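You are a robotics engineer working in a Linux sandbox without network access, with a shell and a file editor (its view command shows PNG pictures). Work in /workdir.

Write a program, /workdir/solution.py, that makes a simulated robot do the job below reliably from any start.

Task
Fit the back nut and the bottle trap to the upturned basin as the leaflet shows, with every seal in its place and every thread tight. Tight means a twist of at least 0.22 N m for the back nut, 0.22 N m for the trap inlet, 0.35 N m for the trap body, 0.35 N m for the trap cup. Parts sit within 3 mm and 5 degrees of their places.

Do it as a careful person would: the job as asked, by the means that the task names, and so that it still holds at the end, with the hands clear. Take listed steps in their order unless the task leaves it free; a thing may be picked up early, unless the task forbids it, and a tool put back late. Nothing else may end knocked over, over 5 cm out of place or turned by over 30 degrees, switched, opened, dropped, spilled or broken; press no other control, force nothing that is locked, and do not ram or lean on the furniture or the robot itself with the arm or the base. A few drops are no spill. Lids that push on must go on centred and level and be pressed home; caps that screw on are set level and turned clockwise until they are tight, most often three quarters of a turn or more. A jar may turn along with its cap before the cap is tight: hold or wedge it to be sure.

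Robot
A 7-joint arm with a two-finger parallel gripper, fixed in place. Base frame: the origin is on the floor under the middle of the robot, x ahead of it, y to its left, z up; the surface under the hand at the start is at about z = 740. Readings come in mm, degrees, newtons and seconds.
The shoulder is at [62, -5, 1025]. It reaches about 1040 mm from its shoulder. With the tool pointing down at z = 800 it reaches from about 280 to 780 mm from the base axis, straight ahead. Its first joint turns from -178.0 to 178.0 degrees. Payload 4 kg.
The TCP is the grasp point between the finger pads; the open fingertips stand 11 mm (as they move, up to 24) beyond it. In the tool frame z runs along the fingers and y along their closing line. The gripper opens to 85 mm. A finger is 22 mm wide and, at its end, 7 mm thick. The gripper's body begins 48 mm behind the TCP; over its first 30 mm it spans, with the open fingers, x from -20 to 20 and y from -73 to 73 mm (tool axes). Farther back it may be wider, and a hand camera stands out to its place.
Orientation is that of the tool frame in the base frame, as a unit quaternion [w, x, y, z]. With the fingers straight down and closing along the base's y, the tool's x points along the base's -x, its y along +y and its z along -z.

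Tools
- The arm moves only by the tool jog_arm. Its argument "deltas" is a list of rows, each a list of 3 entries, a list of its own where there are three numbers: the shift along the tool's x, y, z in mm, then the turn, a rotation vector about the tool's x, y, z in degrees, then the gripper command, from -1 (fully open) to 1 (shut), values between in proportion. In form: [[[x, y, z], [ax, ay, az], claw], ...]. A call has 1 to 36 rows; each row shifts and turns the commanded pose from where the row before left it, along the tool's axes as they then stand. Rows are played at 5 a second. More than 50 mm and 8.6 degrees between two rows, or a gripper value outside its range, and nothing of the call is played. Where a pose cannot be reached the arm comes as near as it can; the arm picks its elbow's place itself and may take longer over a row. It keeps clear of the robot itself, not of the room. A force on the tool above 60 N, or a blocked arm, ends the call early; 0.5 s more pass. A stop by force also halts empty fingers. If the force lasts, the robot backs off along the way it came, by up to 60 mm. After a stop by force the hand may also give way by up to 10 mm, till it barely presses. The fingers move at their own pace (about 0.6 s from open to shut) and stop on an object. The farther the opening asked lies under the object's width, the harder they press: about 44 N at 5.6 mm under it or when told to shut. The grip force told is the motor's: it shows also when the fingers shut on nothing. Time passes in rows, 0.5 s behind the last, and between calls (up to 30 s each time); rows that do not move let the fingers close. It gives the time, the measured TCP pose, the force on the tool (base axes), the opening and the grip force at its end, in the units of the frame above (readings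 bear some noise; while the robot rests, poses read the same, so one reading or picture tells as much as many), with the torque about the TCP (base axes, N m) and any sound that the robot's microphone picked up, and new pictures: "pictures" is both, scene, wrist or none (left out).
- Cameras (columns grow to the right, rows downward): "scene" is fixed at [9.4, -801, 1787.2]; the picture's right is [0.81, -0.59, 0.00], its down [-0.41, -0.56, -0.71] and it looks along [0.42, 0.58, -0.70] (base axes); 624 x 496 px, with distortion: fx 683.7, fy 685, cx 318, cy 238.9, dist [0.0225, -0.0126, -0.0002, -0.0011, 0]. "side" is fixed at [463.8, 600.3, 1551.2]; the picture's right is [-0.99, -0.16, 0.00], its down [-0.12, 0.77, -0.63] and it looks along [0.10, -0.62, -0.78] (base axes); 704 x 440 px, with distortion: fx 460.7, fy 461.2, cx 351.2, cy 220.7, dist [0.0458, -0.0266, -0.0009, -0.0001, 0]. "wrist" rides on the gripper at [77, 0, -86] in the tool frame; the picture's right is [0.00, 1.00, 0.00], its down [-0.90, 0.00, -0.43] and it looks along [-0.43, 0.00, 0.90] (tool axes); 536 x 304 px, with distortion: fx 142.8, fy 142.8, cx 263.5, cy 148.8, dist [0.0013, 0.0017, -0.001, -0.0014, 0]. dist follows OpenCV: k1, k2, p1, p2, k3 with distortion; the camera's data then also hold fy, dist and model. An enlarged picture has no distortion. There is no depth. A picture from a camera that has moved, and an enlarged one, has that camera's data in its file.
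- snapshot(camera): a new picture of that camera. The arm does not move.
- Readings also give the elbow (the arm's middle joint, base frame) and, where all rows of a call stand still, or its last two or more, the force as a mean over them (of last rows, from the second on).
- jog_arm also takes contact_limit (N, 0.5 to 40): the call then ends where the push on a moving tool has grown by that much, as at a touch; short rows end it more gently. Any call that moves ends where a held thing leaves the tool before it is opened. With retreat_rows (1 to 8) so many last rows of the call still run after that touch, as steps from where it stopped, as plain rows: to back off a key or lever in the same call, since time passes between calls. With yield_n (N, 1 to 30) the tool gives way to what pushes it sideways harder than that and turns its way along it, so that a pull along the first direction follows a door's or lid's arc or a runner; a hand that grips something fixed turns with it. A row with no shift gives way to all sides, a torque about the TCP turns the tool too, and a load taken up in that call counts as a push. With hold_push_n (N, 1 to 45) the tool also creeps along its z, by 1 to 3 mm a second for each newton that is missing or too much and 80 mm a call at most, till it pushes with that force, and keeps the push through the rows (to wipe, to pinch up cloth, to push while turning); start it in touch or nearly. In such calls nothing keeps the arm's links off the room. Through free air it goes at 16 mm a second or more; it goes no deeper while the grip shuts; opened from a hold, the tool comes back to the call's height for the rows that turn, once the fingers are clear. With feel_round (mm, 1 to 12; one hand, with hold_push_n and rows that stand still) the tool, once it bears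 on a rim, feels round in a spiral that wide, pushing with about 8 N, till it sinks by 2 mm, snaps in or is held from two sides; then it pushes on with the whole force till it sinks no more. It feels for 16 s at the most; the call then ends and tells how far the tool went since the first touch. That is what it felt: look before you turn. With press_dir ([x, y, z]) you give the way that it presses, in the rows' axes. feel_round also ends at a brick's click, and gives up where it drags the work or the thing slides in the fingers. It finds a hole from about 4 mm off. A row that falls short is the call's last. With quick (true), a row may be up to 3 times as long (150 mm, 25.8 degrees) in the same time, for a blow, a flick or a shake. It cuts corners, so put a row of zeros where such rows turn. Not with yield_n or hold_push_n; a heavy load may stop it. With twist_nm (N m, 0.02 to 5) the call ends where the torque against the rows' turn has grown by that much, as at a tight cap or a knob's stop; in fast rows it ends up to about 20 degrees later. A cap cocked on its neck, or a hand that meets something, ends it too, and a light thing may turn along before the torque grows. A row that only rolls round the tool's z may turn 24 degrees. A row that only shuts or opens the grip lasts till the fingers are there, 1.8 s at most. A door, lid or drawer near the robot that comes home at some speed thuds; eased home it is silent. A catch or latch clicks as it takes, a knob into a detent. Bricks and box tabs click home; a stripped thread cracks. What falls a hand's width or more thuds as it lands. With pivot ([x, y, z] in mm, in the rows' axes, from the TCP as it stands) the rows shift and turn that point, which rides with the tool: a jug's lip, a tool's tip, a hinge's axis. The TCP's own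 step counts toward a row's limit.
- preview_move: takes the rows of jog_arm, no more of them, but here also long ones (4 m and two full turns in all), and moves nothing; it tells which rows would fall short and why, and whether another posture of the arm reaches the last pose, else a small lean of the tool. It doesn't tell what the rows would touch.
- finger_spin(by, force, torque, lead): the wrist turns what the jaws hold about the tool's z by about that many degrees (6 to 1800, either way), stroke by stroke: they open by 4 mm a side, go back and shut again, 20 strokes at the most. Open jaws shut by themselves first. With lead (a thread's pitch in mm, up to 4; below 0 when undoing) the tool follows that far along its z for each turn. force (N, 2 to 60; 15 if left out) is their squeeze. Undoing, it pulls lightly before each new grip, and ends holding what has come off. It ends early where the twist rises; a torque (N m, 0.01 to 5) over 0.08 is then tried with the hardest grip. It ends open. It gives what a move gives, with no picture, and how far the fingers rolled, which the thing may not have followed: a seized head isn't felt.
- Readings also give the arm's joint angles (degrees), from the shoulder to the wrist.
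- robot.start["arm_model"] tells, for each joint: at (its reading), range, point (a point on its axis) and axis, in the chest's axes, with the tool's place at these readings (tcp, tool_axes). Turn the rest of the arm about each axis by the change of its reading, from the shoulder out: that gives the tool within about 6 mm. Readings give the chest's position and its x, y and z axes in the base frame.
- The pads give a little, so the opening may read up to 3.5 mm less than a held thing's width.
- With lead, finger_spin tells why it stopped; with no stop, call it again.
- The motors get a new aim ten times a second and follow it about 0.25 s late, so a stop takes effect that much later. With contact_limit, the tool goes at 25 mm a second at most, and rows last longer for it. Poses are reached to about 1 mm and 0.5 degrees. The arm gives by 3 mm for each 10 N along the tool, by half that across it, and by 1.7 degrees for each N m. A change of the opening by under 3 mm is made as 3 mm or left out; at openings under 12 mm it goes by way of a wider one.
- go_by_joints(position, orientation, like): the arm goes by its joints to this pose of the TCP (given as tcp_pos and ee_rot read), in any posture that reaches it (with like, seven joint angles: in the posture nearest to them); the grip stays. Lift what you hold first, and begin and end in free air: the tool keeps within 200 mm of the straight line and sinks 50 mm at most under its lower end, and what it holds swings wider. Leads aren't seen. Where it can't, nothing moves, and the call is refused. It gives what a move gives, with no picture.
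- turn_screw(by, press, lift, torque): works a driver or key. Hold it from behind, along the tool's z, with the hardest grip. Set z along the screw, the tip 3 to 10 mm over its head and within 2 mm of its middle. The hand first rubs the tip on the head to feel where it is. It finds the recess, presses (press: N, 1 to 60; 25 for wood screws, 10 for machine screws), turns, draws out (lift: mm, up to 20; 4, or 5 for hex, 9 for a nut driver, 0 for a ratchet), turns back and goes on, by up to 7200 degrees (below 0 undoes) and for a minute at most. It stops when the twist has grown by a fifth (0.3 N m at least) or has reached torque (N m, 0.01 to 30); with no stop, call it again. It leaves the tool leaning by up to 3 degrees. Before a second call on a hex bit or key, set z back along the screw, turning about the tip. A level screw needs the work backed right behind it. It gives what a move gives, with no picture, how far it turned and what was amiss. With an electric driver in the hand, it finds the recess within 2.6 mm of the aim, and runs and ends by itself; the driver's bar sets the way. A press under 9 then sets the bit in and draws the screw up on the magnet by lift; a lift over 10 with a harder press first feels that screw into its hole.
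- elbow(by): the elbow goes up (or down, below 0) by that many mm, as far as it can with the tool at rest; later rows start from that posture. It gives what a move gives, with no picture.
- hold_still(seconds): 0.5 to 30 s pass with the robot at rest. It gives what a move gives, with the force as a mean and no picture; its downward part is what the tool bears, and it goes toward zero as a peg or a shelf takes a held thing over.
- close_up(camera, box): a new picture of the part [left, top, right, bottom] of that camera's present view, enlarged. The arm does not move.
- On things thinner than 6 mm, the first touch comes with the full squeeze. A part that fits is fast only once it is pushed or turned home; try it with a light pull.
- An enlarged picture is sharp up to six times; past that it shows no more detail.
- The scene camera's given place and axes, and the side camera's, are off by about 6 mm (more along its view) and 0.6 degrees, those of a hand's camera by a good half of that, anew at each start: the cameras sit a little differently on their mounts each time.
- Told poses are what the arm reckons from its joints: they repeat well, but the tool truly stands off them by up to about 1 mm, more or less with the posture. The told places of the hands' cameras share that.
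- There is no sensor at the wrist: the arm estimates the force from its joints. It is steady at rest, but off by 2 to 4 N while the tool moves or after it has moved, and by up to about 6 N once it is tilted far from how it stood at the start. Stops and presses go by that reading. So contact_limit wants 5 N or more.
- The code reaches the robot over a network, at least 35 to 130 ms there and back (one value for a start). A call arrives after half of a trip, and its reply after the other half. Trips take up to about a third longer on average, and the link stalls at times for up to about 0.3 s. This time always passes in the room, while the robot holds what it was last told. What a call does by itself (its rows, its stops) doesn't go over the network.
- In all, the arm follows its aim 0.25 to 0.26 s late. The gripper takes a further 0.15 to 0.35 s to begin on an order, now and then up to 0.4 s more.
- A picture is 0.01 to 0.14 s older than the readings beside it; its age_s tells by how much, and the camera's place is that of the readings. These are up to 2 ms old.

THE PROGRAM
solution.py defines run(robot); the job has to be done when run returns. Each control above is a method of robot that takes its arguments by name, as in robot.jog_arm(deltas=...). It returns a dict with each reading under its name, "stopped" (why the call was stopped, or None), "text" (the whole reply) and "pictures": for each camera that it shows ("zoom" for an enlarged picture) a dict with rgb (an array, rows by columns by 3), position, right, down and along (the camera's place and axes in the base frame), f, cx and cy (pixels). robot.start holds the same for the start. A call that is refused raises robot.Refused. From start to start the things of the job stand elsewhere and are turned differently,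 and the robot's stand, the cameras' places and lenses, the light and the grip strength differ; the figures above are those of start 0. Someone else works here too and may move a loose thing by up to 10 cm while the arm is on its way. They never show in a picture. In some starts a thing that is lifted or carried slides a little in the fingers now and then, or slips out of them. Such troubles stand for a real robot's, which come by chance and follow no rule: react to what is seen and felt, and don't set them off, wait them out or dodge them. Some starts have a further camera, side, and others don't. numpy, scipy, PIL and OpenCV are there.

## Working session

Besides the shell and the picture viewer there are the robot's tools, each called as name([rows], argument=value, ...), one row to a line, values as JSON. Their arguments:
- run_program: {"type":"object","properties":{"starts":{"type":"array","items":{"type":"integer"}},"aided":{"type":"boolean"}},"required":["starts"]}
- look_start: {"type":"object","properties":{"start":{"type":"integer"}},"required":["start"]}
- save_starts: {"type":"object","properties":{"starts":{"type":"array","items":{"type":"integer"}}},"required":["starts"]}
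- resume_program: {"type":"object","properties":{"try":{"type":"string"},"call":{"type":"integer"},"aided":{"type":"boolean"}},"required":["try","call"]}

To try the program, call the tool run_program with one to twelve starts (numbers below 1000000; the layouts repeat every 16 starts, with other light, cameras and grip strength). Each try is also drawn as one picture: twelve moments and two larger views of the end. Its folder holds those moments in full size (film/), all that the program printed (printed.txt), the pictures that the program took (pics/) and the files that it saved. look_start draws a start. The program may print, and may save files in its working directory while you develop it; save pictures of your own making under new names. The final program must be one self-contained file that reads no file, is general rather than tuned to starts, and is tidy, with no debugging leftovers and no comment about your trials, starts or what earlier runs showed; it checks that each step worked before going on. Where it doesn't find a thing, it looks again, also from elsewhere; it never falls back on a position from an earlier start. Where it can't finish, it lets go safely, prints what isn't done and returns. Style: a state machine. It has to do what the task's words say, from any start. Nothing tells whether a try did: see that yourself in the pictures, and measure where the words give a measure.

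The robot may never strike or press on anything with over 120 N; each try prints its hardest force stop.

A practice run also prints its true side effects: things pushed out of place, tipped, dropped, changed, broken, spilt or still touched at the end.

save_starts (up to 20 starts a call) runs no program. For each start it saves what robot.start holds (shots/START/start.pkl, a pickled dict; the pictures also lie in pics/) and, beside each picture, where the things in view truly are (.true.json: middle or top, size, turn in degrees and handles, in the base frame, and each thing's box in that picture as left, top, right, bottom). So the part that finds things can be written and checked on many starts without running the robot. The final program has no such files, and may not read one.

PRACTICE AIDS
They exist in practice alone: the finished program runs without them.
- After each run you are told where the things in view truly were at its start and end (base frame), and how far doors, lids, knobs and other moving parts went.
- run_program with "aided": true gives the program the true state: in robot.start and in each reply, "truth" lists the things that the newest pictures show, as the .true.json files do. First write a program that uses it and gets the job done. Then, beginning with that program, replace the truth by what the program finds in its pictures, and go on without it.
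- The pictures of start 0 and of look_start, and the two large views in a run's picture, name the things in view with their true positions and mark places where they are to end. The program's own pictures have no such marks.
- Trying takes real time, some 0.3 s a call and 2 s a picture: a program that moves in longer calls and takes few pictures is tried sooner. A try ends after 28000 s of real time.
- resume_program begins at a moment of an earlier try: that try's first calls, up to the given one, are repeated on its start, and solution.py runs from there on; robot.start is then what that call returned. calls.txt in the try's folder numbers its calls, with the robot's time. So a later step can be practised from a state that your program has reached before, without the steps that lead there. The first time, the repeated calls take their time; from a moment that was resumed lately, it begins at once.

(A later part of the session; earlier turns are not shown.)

run_program(starts=[152,153,154,155,156,157,158,159,160,161,162,163])

```text
start 152: the program ran to its end; ended at 1782 s after 669 calls; force stops 0; side effects: none; picture: runs/090_start152/film.png
truly, at the start (base frame, mm): thick black washer middle [511.0, 161.0, 764.0], turned -79.0 degrees; white washer middle [580.0, 276.0, 762.0], turned -79.0 degrees; blue seal middle [479.0, 73.0, 745.0], turned -32.0 degrees; red seal middle [492.0, 259.0, 762.0], turned -79.0 degrees; dip tube middle [674.0, -319.0, 770.0], turned -59.0 degrees; green seal middle [688.0, 195.0, 762.0], turned -79.0 degrees; back nut middle [613.0, 420.0, 747.0], turned 38.0 degrees; trap inlet middle [622.0, -230.0, 763.0], turned 82.0 degrees; trap body middle [541.0, -322.0, 767.0], turned 86.0 degrees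; trap cup middle [752.0, -390.0, 764.0], turned 84.0 degrees
truly, at the end (base frame, mm): thick black washer middle [669.0, 0.0, 814.0], turned -94.0 degrees; white washer middle [668.0, 0.0, 820.0], turned -91.0 degrees; blue seal middle [667.0, 1.0, 853.0], turned -34.0 degrees; red seal middle [668.0, 1.0, 865.0], turned -125.0 degrees; dip tube middle [667.0, 0.0, 927.0], turned -66.0 degrees; green seal middle [667.0, 0.0, 925.0], turned -88.0 degrees; back nut middle [668.0, 0.0, 829.0], turned -13.0 degrees; trap inlet middle [668.0, 0.0, 866.0], turned 100.0 degrees; trap body middle [668.0, -11.0, 903.0], turned -90.0 degrees; trap cup middle [668.0, 0.0, 951.0], turned -105.0 degrees; seal board middle [590.0, 224.0, 751.0], turned -81.0 degrees
blue seal: pick: it is no longer where it was seen
blue seal: pick: the fingers do not hold it
trap body: set_down: stopped in row 26: the held thing left the tool; the commanded pose is now the measured one
The trap is fitted.

start 153: the program ran to its end; ended at 1595 s after 622 calls; force stops 0; side effects: none; picture: runs/090_start153/film.png
truly, at the start (base frame, mm): thick black washer middle [496.0, 117.0, 764.0], turned -83.0 degrees; white washer middle [573.0, 227.0, 762.0], turned -83.0 degrees; blue seal middle [566.0, 75.0, 752.0], turned 24.0 degrees; red seal middle [484.0, 216.0, 762.0], turned -83.0 degrees; dip tube middle [699.0, -351.0, 770.0], turned -171.0 degrees; green seal middle [674.0, 139.0, 762.0], turned -83.0 degrees; back nut middle [714.0, 221.0, 757.0], turned 29.0 degrees; trap inlet middle [650.0, -280.0, 763.0], turned -140.0 degrees; trap body middle [496.0, -181.0, 767.0], turned 11.0 degrees; trap cup middle [641.0, -467.0, 764.0], turned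 -142.0 degrees; seal board middle [579.0, 177.0, 751.0], turned -83.0 degrees
truly, at the end (base frame, mm): thick black washer middle [718.0, -100.0, 814.0], turned -113.0 degrees; white washer middle [719.0, -100.0, 820.0], turned -66.0 degrees; blue seal middle [719.0, -100.0, 853.0], turned 33.0 degrees; red seal middle [718.0, -100.0, 865.0], turned -167.0 degrees; dip tube middle [718.0, -99.0, 927.0], turned -177.0 degrees; green seal middle [718.0, -100.0, 925.0], turned -121.0 degrees; back nut middle [718.0, -100.0, 829.0], turned 24.0 degrees; trap inlet middle [718.0, -100.0, 866.0], turned -133.0 degrees; trap body middle [717.0, -111.0, 903.0], turned -93.0 degrees; trap cup middle [718.0, -100.0, 951.0], turned 25.0 degrees
white washer: carry: stopped in row 3: the held thing left the tool; the commanded pose is now the measured one
trap body: pick: the fingers do not hold it
dip tube: pick: it is no longer where it was seen
The trap is fitted.

start 154: the program ran to its end; ended at 1402 s after 556 calls; force stops 0; side effects: none; picture: runs/090_start154/film.png
truly, at the start (base frame, mm): thick black washer middle [449.0, 172.0, 764.0], turned -100.0 degrees; white washer middle [555.0, 255.0, 762.0], turned -100.0 degrees; blue seal middle [450.0, 12.0, 745.0], turned -148.0 degrees; red seal middle [466.0, 270.0, 762.0], turned -100.0 degrees; dip tube middle [668.0, -401.0, 770.0], turned 3.0 degrees; green seal middle [627.0, 142.0, 762.0], turned -100.0 degrees; back nut middle [708.0, 219.0, 754.0], turned 31.0 degrees; trap inlet middle [486.0, -385.0, 763.0], turned 157.0 degrees; trap body middle [671.0, -492.0, 767.0], turned -94.0 degrees; trap cup middle [601.0, -321.0, 764.0], turned 169.0 degrees; seal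 board middle [546.0, 206.0, 751.0], turned -100.0 degrees
truly, at the end (base frame, mm): thick black washer middle [617.0, -100.0, 814.0], turned -129.0 degrees; white washer middle [619.0, -101.0, 820.0], turned -127.0 degrees; blue seal middle [617.0, -100.0, 853.0], turned -151.0 degrees; red seal middle [619.0, -100.0, 865.0], turned -111.0 degrees; dip tube middle [618.0, -100.0, 927.0], turned 11.0 degrees; green seal middle [618.0, -99.0, 925.0], turned -103.0 degrees; back nut middle [618.0, -100.0, 829.0], turned 33.0 degrees; trap inlet middle [618.0, -100.0, 866.0], turned 152.0 degrees; trap body middle [618.0, -111.0, 903.0], turned -90.0 degrees; trap cup middle [618.0, -100.0, 951.0], turned -20.0 degrees
The trap is fitted.

start 155: the program ran to its end; ended at 1603 s after 609 calls; force stops 0; side effects: none; picture: runs/090_start155/film.png
truly, at the start (base frame, mm): thick black washer middle [550.0, 119.0, 764.0], turned -95.0 degrees; white washer middle [648.0, 210.0, 762.0], turned -95.0 degrees; blue seal middle [412.0, 14.0, 745.0], turned -29.0 degrees; red seal middle [559.0, 218.0, 762.0], turned -95.0 degrees; dip tube middle [581.0, -334.0, 770.0], turned -115.0 degrees; green seal middle [729.0, 103.0, 762.0], turned -95.0 degrees; back nut middle [427.0, 178.0, 747.0], turned -154.0 degrees; trap inlet middle [490.0, -332.0, 763.0], turned -39.0 degrees; trap body middle [752.0, -414.0, 767.0], turned 168.0 degrees; trap cup middle [440.0, -64.0, 764.0], turned 2.0 degrees; seal board middle [644.0, 161.0, 751.0], turned -95.0 degrees
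truly, at the end (base frame, mm): thick black washer middle [618.0, -150.0, 814.0], turned -126.0 degrees; white washer middle [619.0, -150.0, 820.0], turned -96.0 degrees; blue seal middle [618.0, -150.0, 853.0], turned -2.0 degrees; red seal middle [618.0, -150.0, 865.0], turned -91.0 degrees; dip tube middle [618.0, -149.0, 927.0], turned -121.0 degrees; green seal middle [618.0, -149.0, 925.0], turned -102.0 degrees; back nut middle [618.0, -150.0, 829.0], turned -167.0 degrees; trap inlet middle [618.0, -150.0, 866.0], turned -41.0 degrees; trap body middle [618.0, -161.0, 903.0], turned -91.0 degrees; trap cup middle [618.0, -150.0, 951.0], turned 170.0 degrees
back nut: pick: it is no longer where it was seen
The trap is fitted.

start 156: the program ran to its end; ended at 1361 s after 545 calls; force stops 0; side effects: none; picture: runs/090_start156/film.png
truly, at the start (base frame, mm): thick black washer middle [492.0, 199.0, 764.0], turned -108.0 degrees; white washer middle [608.0, 268.0, 762.0], turned -108.0 degrees; blue seal middle [404.0, -18.0, 745.0], turned -128.0 degrees; red seal middle [522.0, 295.0, 762.0], turned -108.0 degrees; dip tube middle [653.0, -561.0, 770.0], turned -115.0 degrees; green seal middle [664.0, 145.0, 762.0], turned -108.0 degrees; back nut middle [627.0, 82.0, 747.0], turned 71.0 degrees; trap inlet middle [460.0, -247.0, 763.0], turned 158.0 degrees; trap body middle [710.0, -377.0, 767.0], turned -148.0 degrees; trap cup middle [609.0, -390.0, 764.0], turned 168.0 degrees; seal board middle [593.0, 220.0, 751.0], turned -108.0 degrees
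truly, at the end (base frame, mm): thick black washer middle [618.0, -100.0, 814.0], turned -138.0 degrees; white washer middle [619.0, -100.0, 820.0], turned -138.0 degrees; blue seal middle [618.0, -101.0, 853.0], turned -124.0 degrees; red seal middle [618.0, -99.0, 865.0], turned -152.0 degrees; dip tube middle [617.0, -100.0, 927.0], turned -124.0 degrees; green seal middle [617.0, -100.0, 925.0], turned -111.0 degrees; back nut middle [618.0, -100.0, 829.0], turned 40.0 degrees; trap inlet middle [618.0, -100.0, 866.0], turned 152.0 degrees; trap body middle [618.0, -111.0, 903.0], turned -90.0 degrees; trap cup middle [618.0, -100.0, 951.0], turned -27.0 degrees
The trap is fitted.

start 157: the program ran to its end; ended at 1456 s after 594 calls; force stops 0; side effects: none; picture: runs/090_start157/film.png
truly, at the start (base frame, mm): thick black washer middle [484.0, 77.0, 764.0], turned -86.0 degrees; white washer middle [566.0, 184.0, 762.0], turned -86.0 degrees; blue seal middle [490.0, 284.0, 745.0], turned 96.0 degrees; red seal middle [477.0, 177.0, 762.0], turned -86.0 degrees; dip tube middle [627.0, -290.0, 770.0], turned -141.0 degrees; green seal middle [664.0, 91.0, 762.0], turned -86.0 degrees; back nut middle [721.0, 324.0, 747.0], turned 135.0 degrees; trap inlet middle [491.0, -83.0, 763.0], turned -65.0 degrees; trap body middle [660.0, -375.0, 767.0], turned -179.0 degrees; trap cup middle [461.0, -174.0, 764.0], turned -178.0 degrees
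truly, at the end (base frame, mm): thick black washer middle [669.0, -99.0, 814.0], turned -117.0 degrees; white washer middle [669.0, -100.0, 820.0], turned -117.0 degrees; blue seal middle [669.0, -100.0, 853.0], turned 98.0 degrees; red seal middle [668.0, -99.0, 865.0], turned -147.0 degrees; dip tube middle [668.0, -100.0, 927.0], turned -134.0 degrees; green seal middle [668.0, -100.0, 925.0], turned -112.0 degrees; back nut middle [668.0, -100.0, 829.0], turned 136.0 degrees; trap inlet middle [668.0, -100.0, 866.0], turned -68.0 degrees; trap body middle [668.0, -111.0, 903.0], turned -89.0 degrees; trap cup middle [668.0, -100.0, 951.0], turned -12.0 degrees; seal board middle [568.0, 135.0, 751.0], turned -87.0 degrees
green seal: carry: stopped in row 3: the held thing left the tool; the commanded pose is now the measured one
green seal: pick: stopped in row 3: the held thing left the tool; the commanded pose is now the measured one
The trap is fitted.

start 158: the program ran to its end; ended at 1392 s after 569 calls; force stops 0; side effects: none; picture: runs/090_start158/film.png
truly, at the start (base frame, mm): thick black washer middle [557.0, 134.0, 764.0], turned -82.0 degrees; white washer middle [633.0, 245.0, 762.0], turned -82.0 degrees; blue seal middle [350.0, 174.0, 745.0], turned -127.0 degrees; red seal middle [544.0, 233.0, 762.0], turned -82.0 degrees; dip tube middle [362.0, -179.0, 770.0], turned 69.0 degrees; green seal middle [736.0, 159.0, 762.0], turned -82.0 degrees; back nut middle [744.0, 332.0, 747.0], turned -22.0 degrees; trap inlet middle [470.0, -407.0, 763.0], turned 1.0 degrees; trap body middle [670.0, -461.0, 767.0], turned 174.0 degrees; trap cup middle [679.0, -341.0, 764.0], turned -164.0 degrees; seal board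 middle [640.0, 196.0, 751.0], turned -82.0 degrees
truly, at the end (base frame, mm): thick black washer middle [617.0, -100.0, 814.0], turned -82.0 degrees; white washer middle [618.0, -99.0, 820.0], turned -83.0 degrees; blue seal middle [618.0, -99.0, 853.0], turned -108.0 degrees; red seal middle [619.0, -100.0, 865.0], turned -90.0 degrees; dip tube middle [618.0, -99.0, 927.0], turned 61.0 degrees; green seal middle [618.0, -99.0, 925.0], turned -100.0 degrees; back nut middle [618.0, -100.0, 829.0], turned -66.0 degrees; trap inlet middle [618.0, -100.0, 866.0], turned 26.0 degrees; trap body middle [618.0, -111.0, 903.0], turned -89.0 degrees; trap cup middle [618.0, -100.0, 951.0], turned 0.0 degrees; seal board middle [644.0, 190.0, 751.0], turned -83.0 degrees
The trap is fitted.

start 159: the program ran to its end; ended at 1634 s after 677 calls; force stops 0; side effects: none; picture: runs/090_start159/film.png
truly, at the start (base frame, mm): thick black washer middle [614.0, 200.0, 764.0], turned -88.0 degrees; white washer middle [701.0, 303.0, 762.0], turned -88.0 degrees; blue seal middle [529.0, 130.0, 745.0], turned -118.0 degrees; red seal middle [611.0, 300.0, 762.0], turned -88.0 degrees; dip tube middle [750.0, -193.0, 770.0], turned 76.0 degrees; green seal middle [794.0, 206.0, 762.0], turned -88.0 degrees; back nut middle [666.0, 411.0, 747.0], turned -74.0 degrees; trap inlet middle [658.0, -192.0, 763.0], turned 81.0 degrees; trap body middle [524.0, -140.0, 767.0], turned -18.0 degrees; trap cup middle [630.0, -313.0, 764.0], turned -94.0 degrees
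truly, at the end (base frame, mm): thick black washer middle [719.0, 0.0, 814.0], turned -88.0 degrees; white washer middle [718.0, 1.0, 820.0], turned -89.0 degrees; blue seal middle [718.0, 0.0, 853.0], turned -121.0 degrees; red seal middle [718.0, 1.0, 865.0], turned -93.0 degrees; dip tube middle [719.0, 0.0, 927.0], turned 69.0 degrees; green seal middle [719.0, 0.0, 925.0], turned -161.0 degrees; back nut middle [718.0, 0.0, 829.0], turned -75.0 degrees; trap inlet middle [718.0, 0.0, 866.0], turned 92.0 degrees; trap body middle [718.0, -11.0, 903.0], turned -90.0 degrees; trap cup middle [718.0, 0.0, 951.0], turned 115.0 degrees
green seal: pick: the fingers do not hold it
green seal: pick: the fingers do not hold it
green seal: pick: the fingers do not hold it
The trap is fitted.

start 160: the program ran to its end; ended at 1780 s after 710 calls; force stops 0; side effects: none; picture: runs/090_start160/film.png
truly, at the start (base frame, mm): thick black washer middle [571.0, 219.0, 764.0], turned -92.0 degrees; white washer middle [664.0, 316.0, 762.0], turned -92.0 degrees; blue seal middle [475.0, 61.0, 745.0], turned 49.0 degrees; red seal middle [574.0, 319.0, 762.0], turned -92.0 degrees; dip tube middle [512.0, -140.0, 770.0], turned 90.0 degrees; green seal middle [751.0, 213.0, 762.0], turned -92.0 degrees; back nut middle [623.0, 139.0, 747.0], turned 149.0 degrees; trap inlet middle [668.0, -427.0, 763.0], turned -65.0 degrees; trap body middle [571.0, -342.0, 767.0], turned 109.0 degrees; trap cup middle [496.0, -227.0, 764.0], turned -95.0 degrees
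truly, at the end (base frame, mm): thick black washer middle [719.0, -50.0, 814.0], turned -94.0 degrees; white washer middle [718.0, -49.0, 820.0], turned -92.0 degrees; blue seal middle [718.0, -50.0, 853.0], turned 49.0 degrees; red seal middle [718.0, -49.0, 865.0], turned -105.0 degrees; dip tube middle [718.0, -50.0, 927.0], turned 85.0 degrees; green seal middle [718.0, -49.0, 925.0], turned -112.0 degrees; back nut middle [718.0, -50.0, 829.0], turned 136.0 degrees; trap inlet middle [718.0, -50.0, 866.0], turned -68.0 degrees; trap body middle [718.0, -61.0, 903.0], turned -89.0 degrees; trap cup middle [718.0, -50.0, 951.0], turned 76.0 degrees
trap body: carry: stopped in row 6: the held thing left the tool; the commanded pose is now the measured one
trap body: set_down: stopped in row 24: the held thing left the tool; the commanded pose is now the measured one
trap cup: pick: it is no longer where it was seen
The trap is fitted.

start 161: the program ran to its end; ended at 1709 s after 682 calls; force stops 0; side effects: none; picture: runs/090_start161/film.png
truly, at the start (base frame, mm): thick black washer middle [532.0, 165.0, 764.0], turned -84.0 degrees; white washer middle [612.0, 274.0, 762.0], turned -84.0 degrees; blue seal middle [720.0, 38.0, 745.0], turned 150.0 degrees; red seal middle [522.0, 265.0, 762.0], turned -84.0 degrees; dip tube middle [453.0, -228.0, 770.0], turned 159.0 degrees; green seal middle [711.0, 184.0, 762.0], turned -84.0 degrees; back nut middle [416.0, 210.0, 747.0], turned -3.0 degrees; trap inlet middle [701.0, -365.0, 763.0], turned -91.0 degrees; trap body middle [510.0, -432.0, 767.0], turned -160.0 degrees; trap cup middle [738.0, -524.0, 764.0], turned -106.0 degrees
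truly, at the end (base frame, mm): thick black washer middle [618.0, -100.0, 814.0], turned -82.0 degrees; white washer middle [619.0, -100.0, 820.0], turned -84.0 degrees; blue seal middle [618.0, -100.0, 853.0], turned 111.0 degrees; red seal middle [618.0, -99.0, 865.0], turned -94.0 degrees; dip tube middle [618.0, -101.0, 927.0], turned 180.0 degrees; green seal middle [618.0, -99.0, 925.0], turned -68.0 degrees; back nut middle [618.0, -100.0, 829.0], turned -60.0 degrees; trap inlet middle [618.0, -100.0, 866.0], turned -96.0 degrees; trap body middle [618.0, -111.0, 903.0], turned -88.0 degrees; trap cup middle [618.0, -100.0, 951.0], turned -2.0 degrees
trap body: pick: it is no longer where it was seen
green seal: pick: the fingers do not hold it
The trap is fitted.

start 162: the program ran to its end; ended at 1570 s after 608 calls; force stops 0; side effects: none; picture: runs/090_start162/film.png
truly, at the start (base frame, mm): thick black washer middle [429.0, 154.0, 764.0], turned -97.0 degrees; white washer middle [531.0, 243.0, 762.0], turned -97.0 degrees; blue seal middle [702.0, 109.0, 745.0], turned -62.0 degrees; red seal middle [441.0, 254.0, 762.0], turned -97.0 degrees; dip tube middle [575.0, -218.0, 770.0], turned 67.0 degrees; green seal middle [608.0, 133.0, 762.0], turned -97.0 degrees; back nut middle [680.0, 203.0, 754.0], turned 10.0 degrees; trap inlet middle [711.0, -253.0, 763.0], turned 134.0 degrees; trap body middle [581.0, -336.0, 767.0], turned -171.0 degrees; trap cup middle [494.0, -214.0, 764.0], turned -104.0 degrees
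truly, at the end (base frame, mm): thick black washer middle [618.0, -50.0, 814.0], turned -112.0 degrees; white washer middle [618.0, -50.0, 820.0], turned -113.0 degrees; blue seal middle [618.0, -49.0, 853.0], turned -64.0 degrees; red seal middle [618.0, -50.0, 865.0], turned -104.0 degrees; dip tube middle [618.0, -50.0, 927.0], turned 73.0 degrees; green seal middle [619.0, -50.0, 925.0], turned -116.0 degrees; back nut middle [618.0, -50.0, 829.0], turned 9.0 degrees; trap inlet middle [618.0, -50.0, 866.0], turned 125.0 degrees; trap body middle [618.0, -61.0, 903.0], turned -90.0 degrees; trap cup middle [618.0, -50.0, 951.0], turned 91.0 degrees
trap body: set_down: stopped in row 12: the held thing left the tool; the commanded pose is now the measured one
The trap is fitted.

start 163: the program ran to its end; ended at 1655 s after 683 calls; force stops 0; side effects: none; picture: runs/090_start163/film.png
truly, at the start (base frame, mm): thick black washer middle [518.0, 160.0, 764.0], turned -71.0 degrees; white washer middle [570.0, 284.0, 762.0], turned -71.0 degrees; blue seal middle [765.0, 62.0, 745.0], turned -83.0 degrees; red seal middle [485.0, 255.0, 762.0], turned -71.0 degrees; dip tube middle [698.0, -261.0, 770.0], turned -155.0 degrees; green seal middle [688.0, 220.0, 762.0], turned -71.0 degrees; back nut middle [645.0, 334.0, 759.0], turned -150.0 degrees; trap inlet middle [365.0, -53.0, 763.0], turned 72.0 degrees; trap body middle [468.0, -341.0, 767.0], turned 173.0 degrees; trap cup middle [409.0, -225.0, 764.0], turned 34.0 degrees; seal board middle [586.0, 237.0, 751.0], turned -71.0 degrees
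truly, at the end (base frame, mm): thick black washer middle [618.0, -50.0, 814.0], turned -88.0 degrees; white washer middle [618.0, -50.0, 820.0], turned -87.0 degrees; blue seal middle [618.0, -50.0, 853.0], turned -96.0 degrees; red seal middle [618.0, -50.0, 865.0], turned -122.0 degrees; dip tube middle [618.0, -49.0, 927.0], turned -162.0 degrees; green seal middle [618.0, -49.0, 925.0], turned -75.0 degrees; back nut middle [618.0, -50.0, 829.0], turned -152.0 degrees; trap inlet middle [618.0, -50.0, 866.0], turned 66.0 degrees; trap body middle [618.0, -61.0, 903.0], turned -91.0 degrees; trap cup middle [618.0, -50.0, 951.0], turned -164.0 degrees
blue seal: pick: the fingers do not hold it
blue seal: pick: it is no longer where it was seen
trap body: set_down: stopped in row 5: the held thing left the tool; the commanded pose is now the measured one
The trap is fitted.
```

```bash
cd /workdir; cmp solution.py dev/clean_090.py && echo "same as tested"; grep -nE "open\(|truth|pickle|DEV|_log|imwrite" solution.py; grep -n "^import\|^from\|print(" solution.py; tail -8 solution.py; for k in "left the tool" "do not hold" "no longer where"; do echo "$k: $(cat runs/090_*/printed.txt | grep -c "$k") in $(grep -l "$k" runs/090_*/printed.txt | wc -l) tries"; done; ls runs/090_start163
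```

```text
same as tested
7:import copy
8:import itertools
9:from dataclasses import dataclass, replace
10:from functools import cached_property
12:import cv2
13:import numpy as np
14:from scipy.optimize import least_squares
15:from scipy.spatial.transform import Rotation
1350:                print(f'{self.part.name if self.part else "end"}: {state.__name__}: {trouble}')
1781:        print('Not done: ' + ', '.join(part.name for part in self.waiting) if self.waiting else 'The trap is fitted.')
        return self.report

    def report(self):
        print('Not done: ' + ', '.join(part.name for part in self.waiting) if self.waiting else 'The trap is fitted.')


def run(robot):
    Job(robot).run()
left the tool: 8 in 6 tries
do not hold: 7 in 5 tries
no longer where: 6 in 6 tries
calls.txt
film
film.png
pics
printed.txt
solution.py
```

View /workdir/runs/090_start163/film.png

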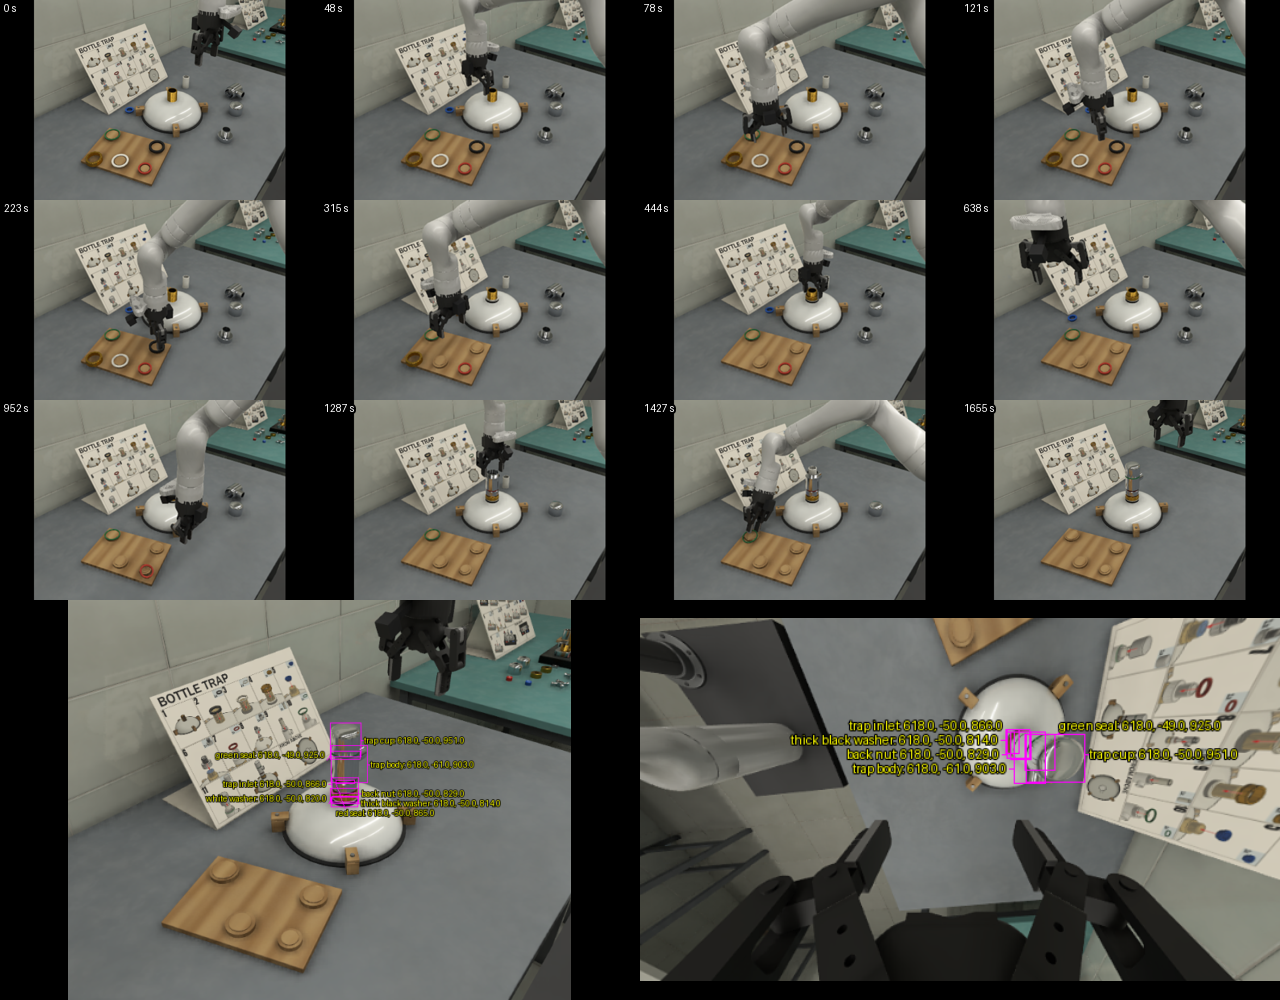

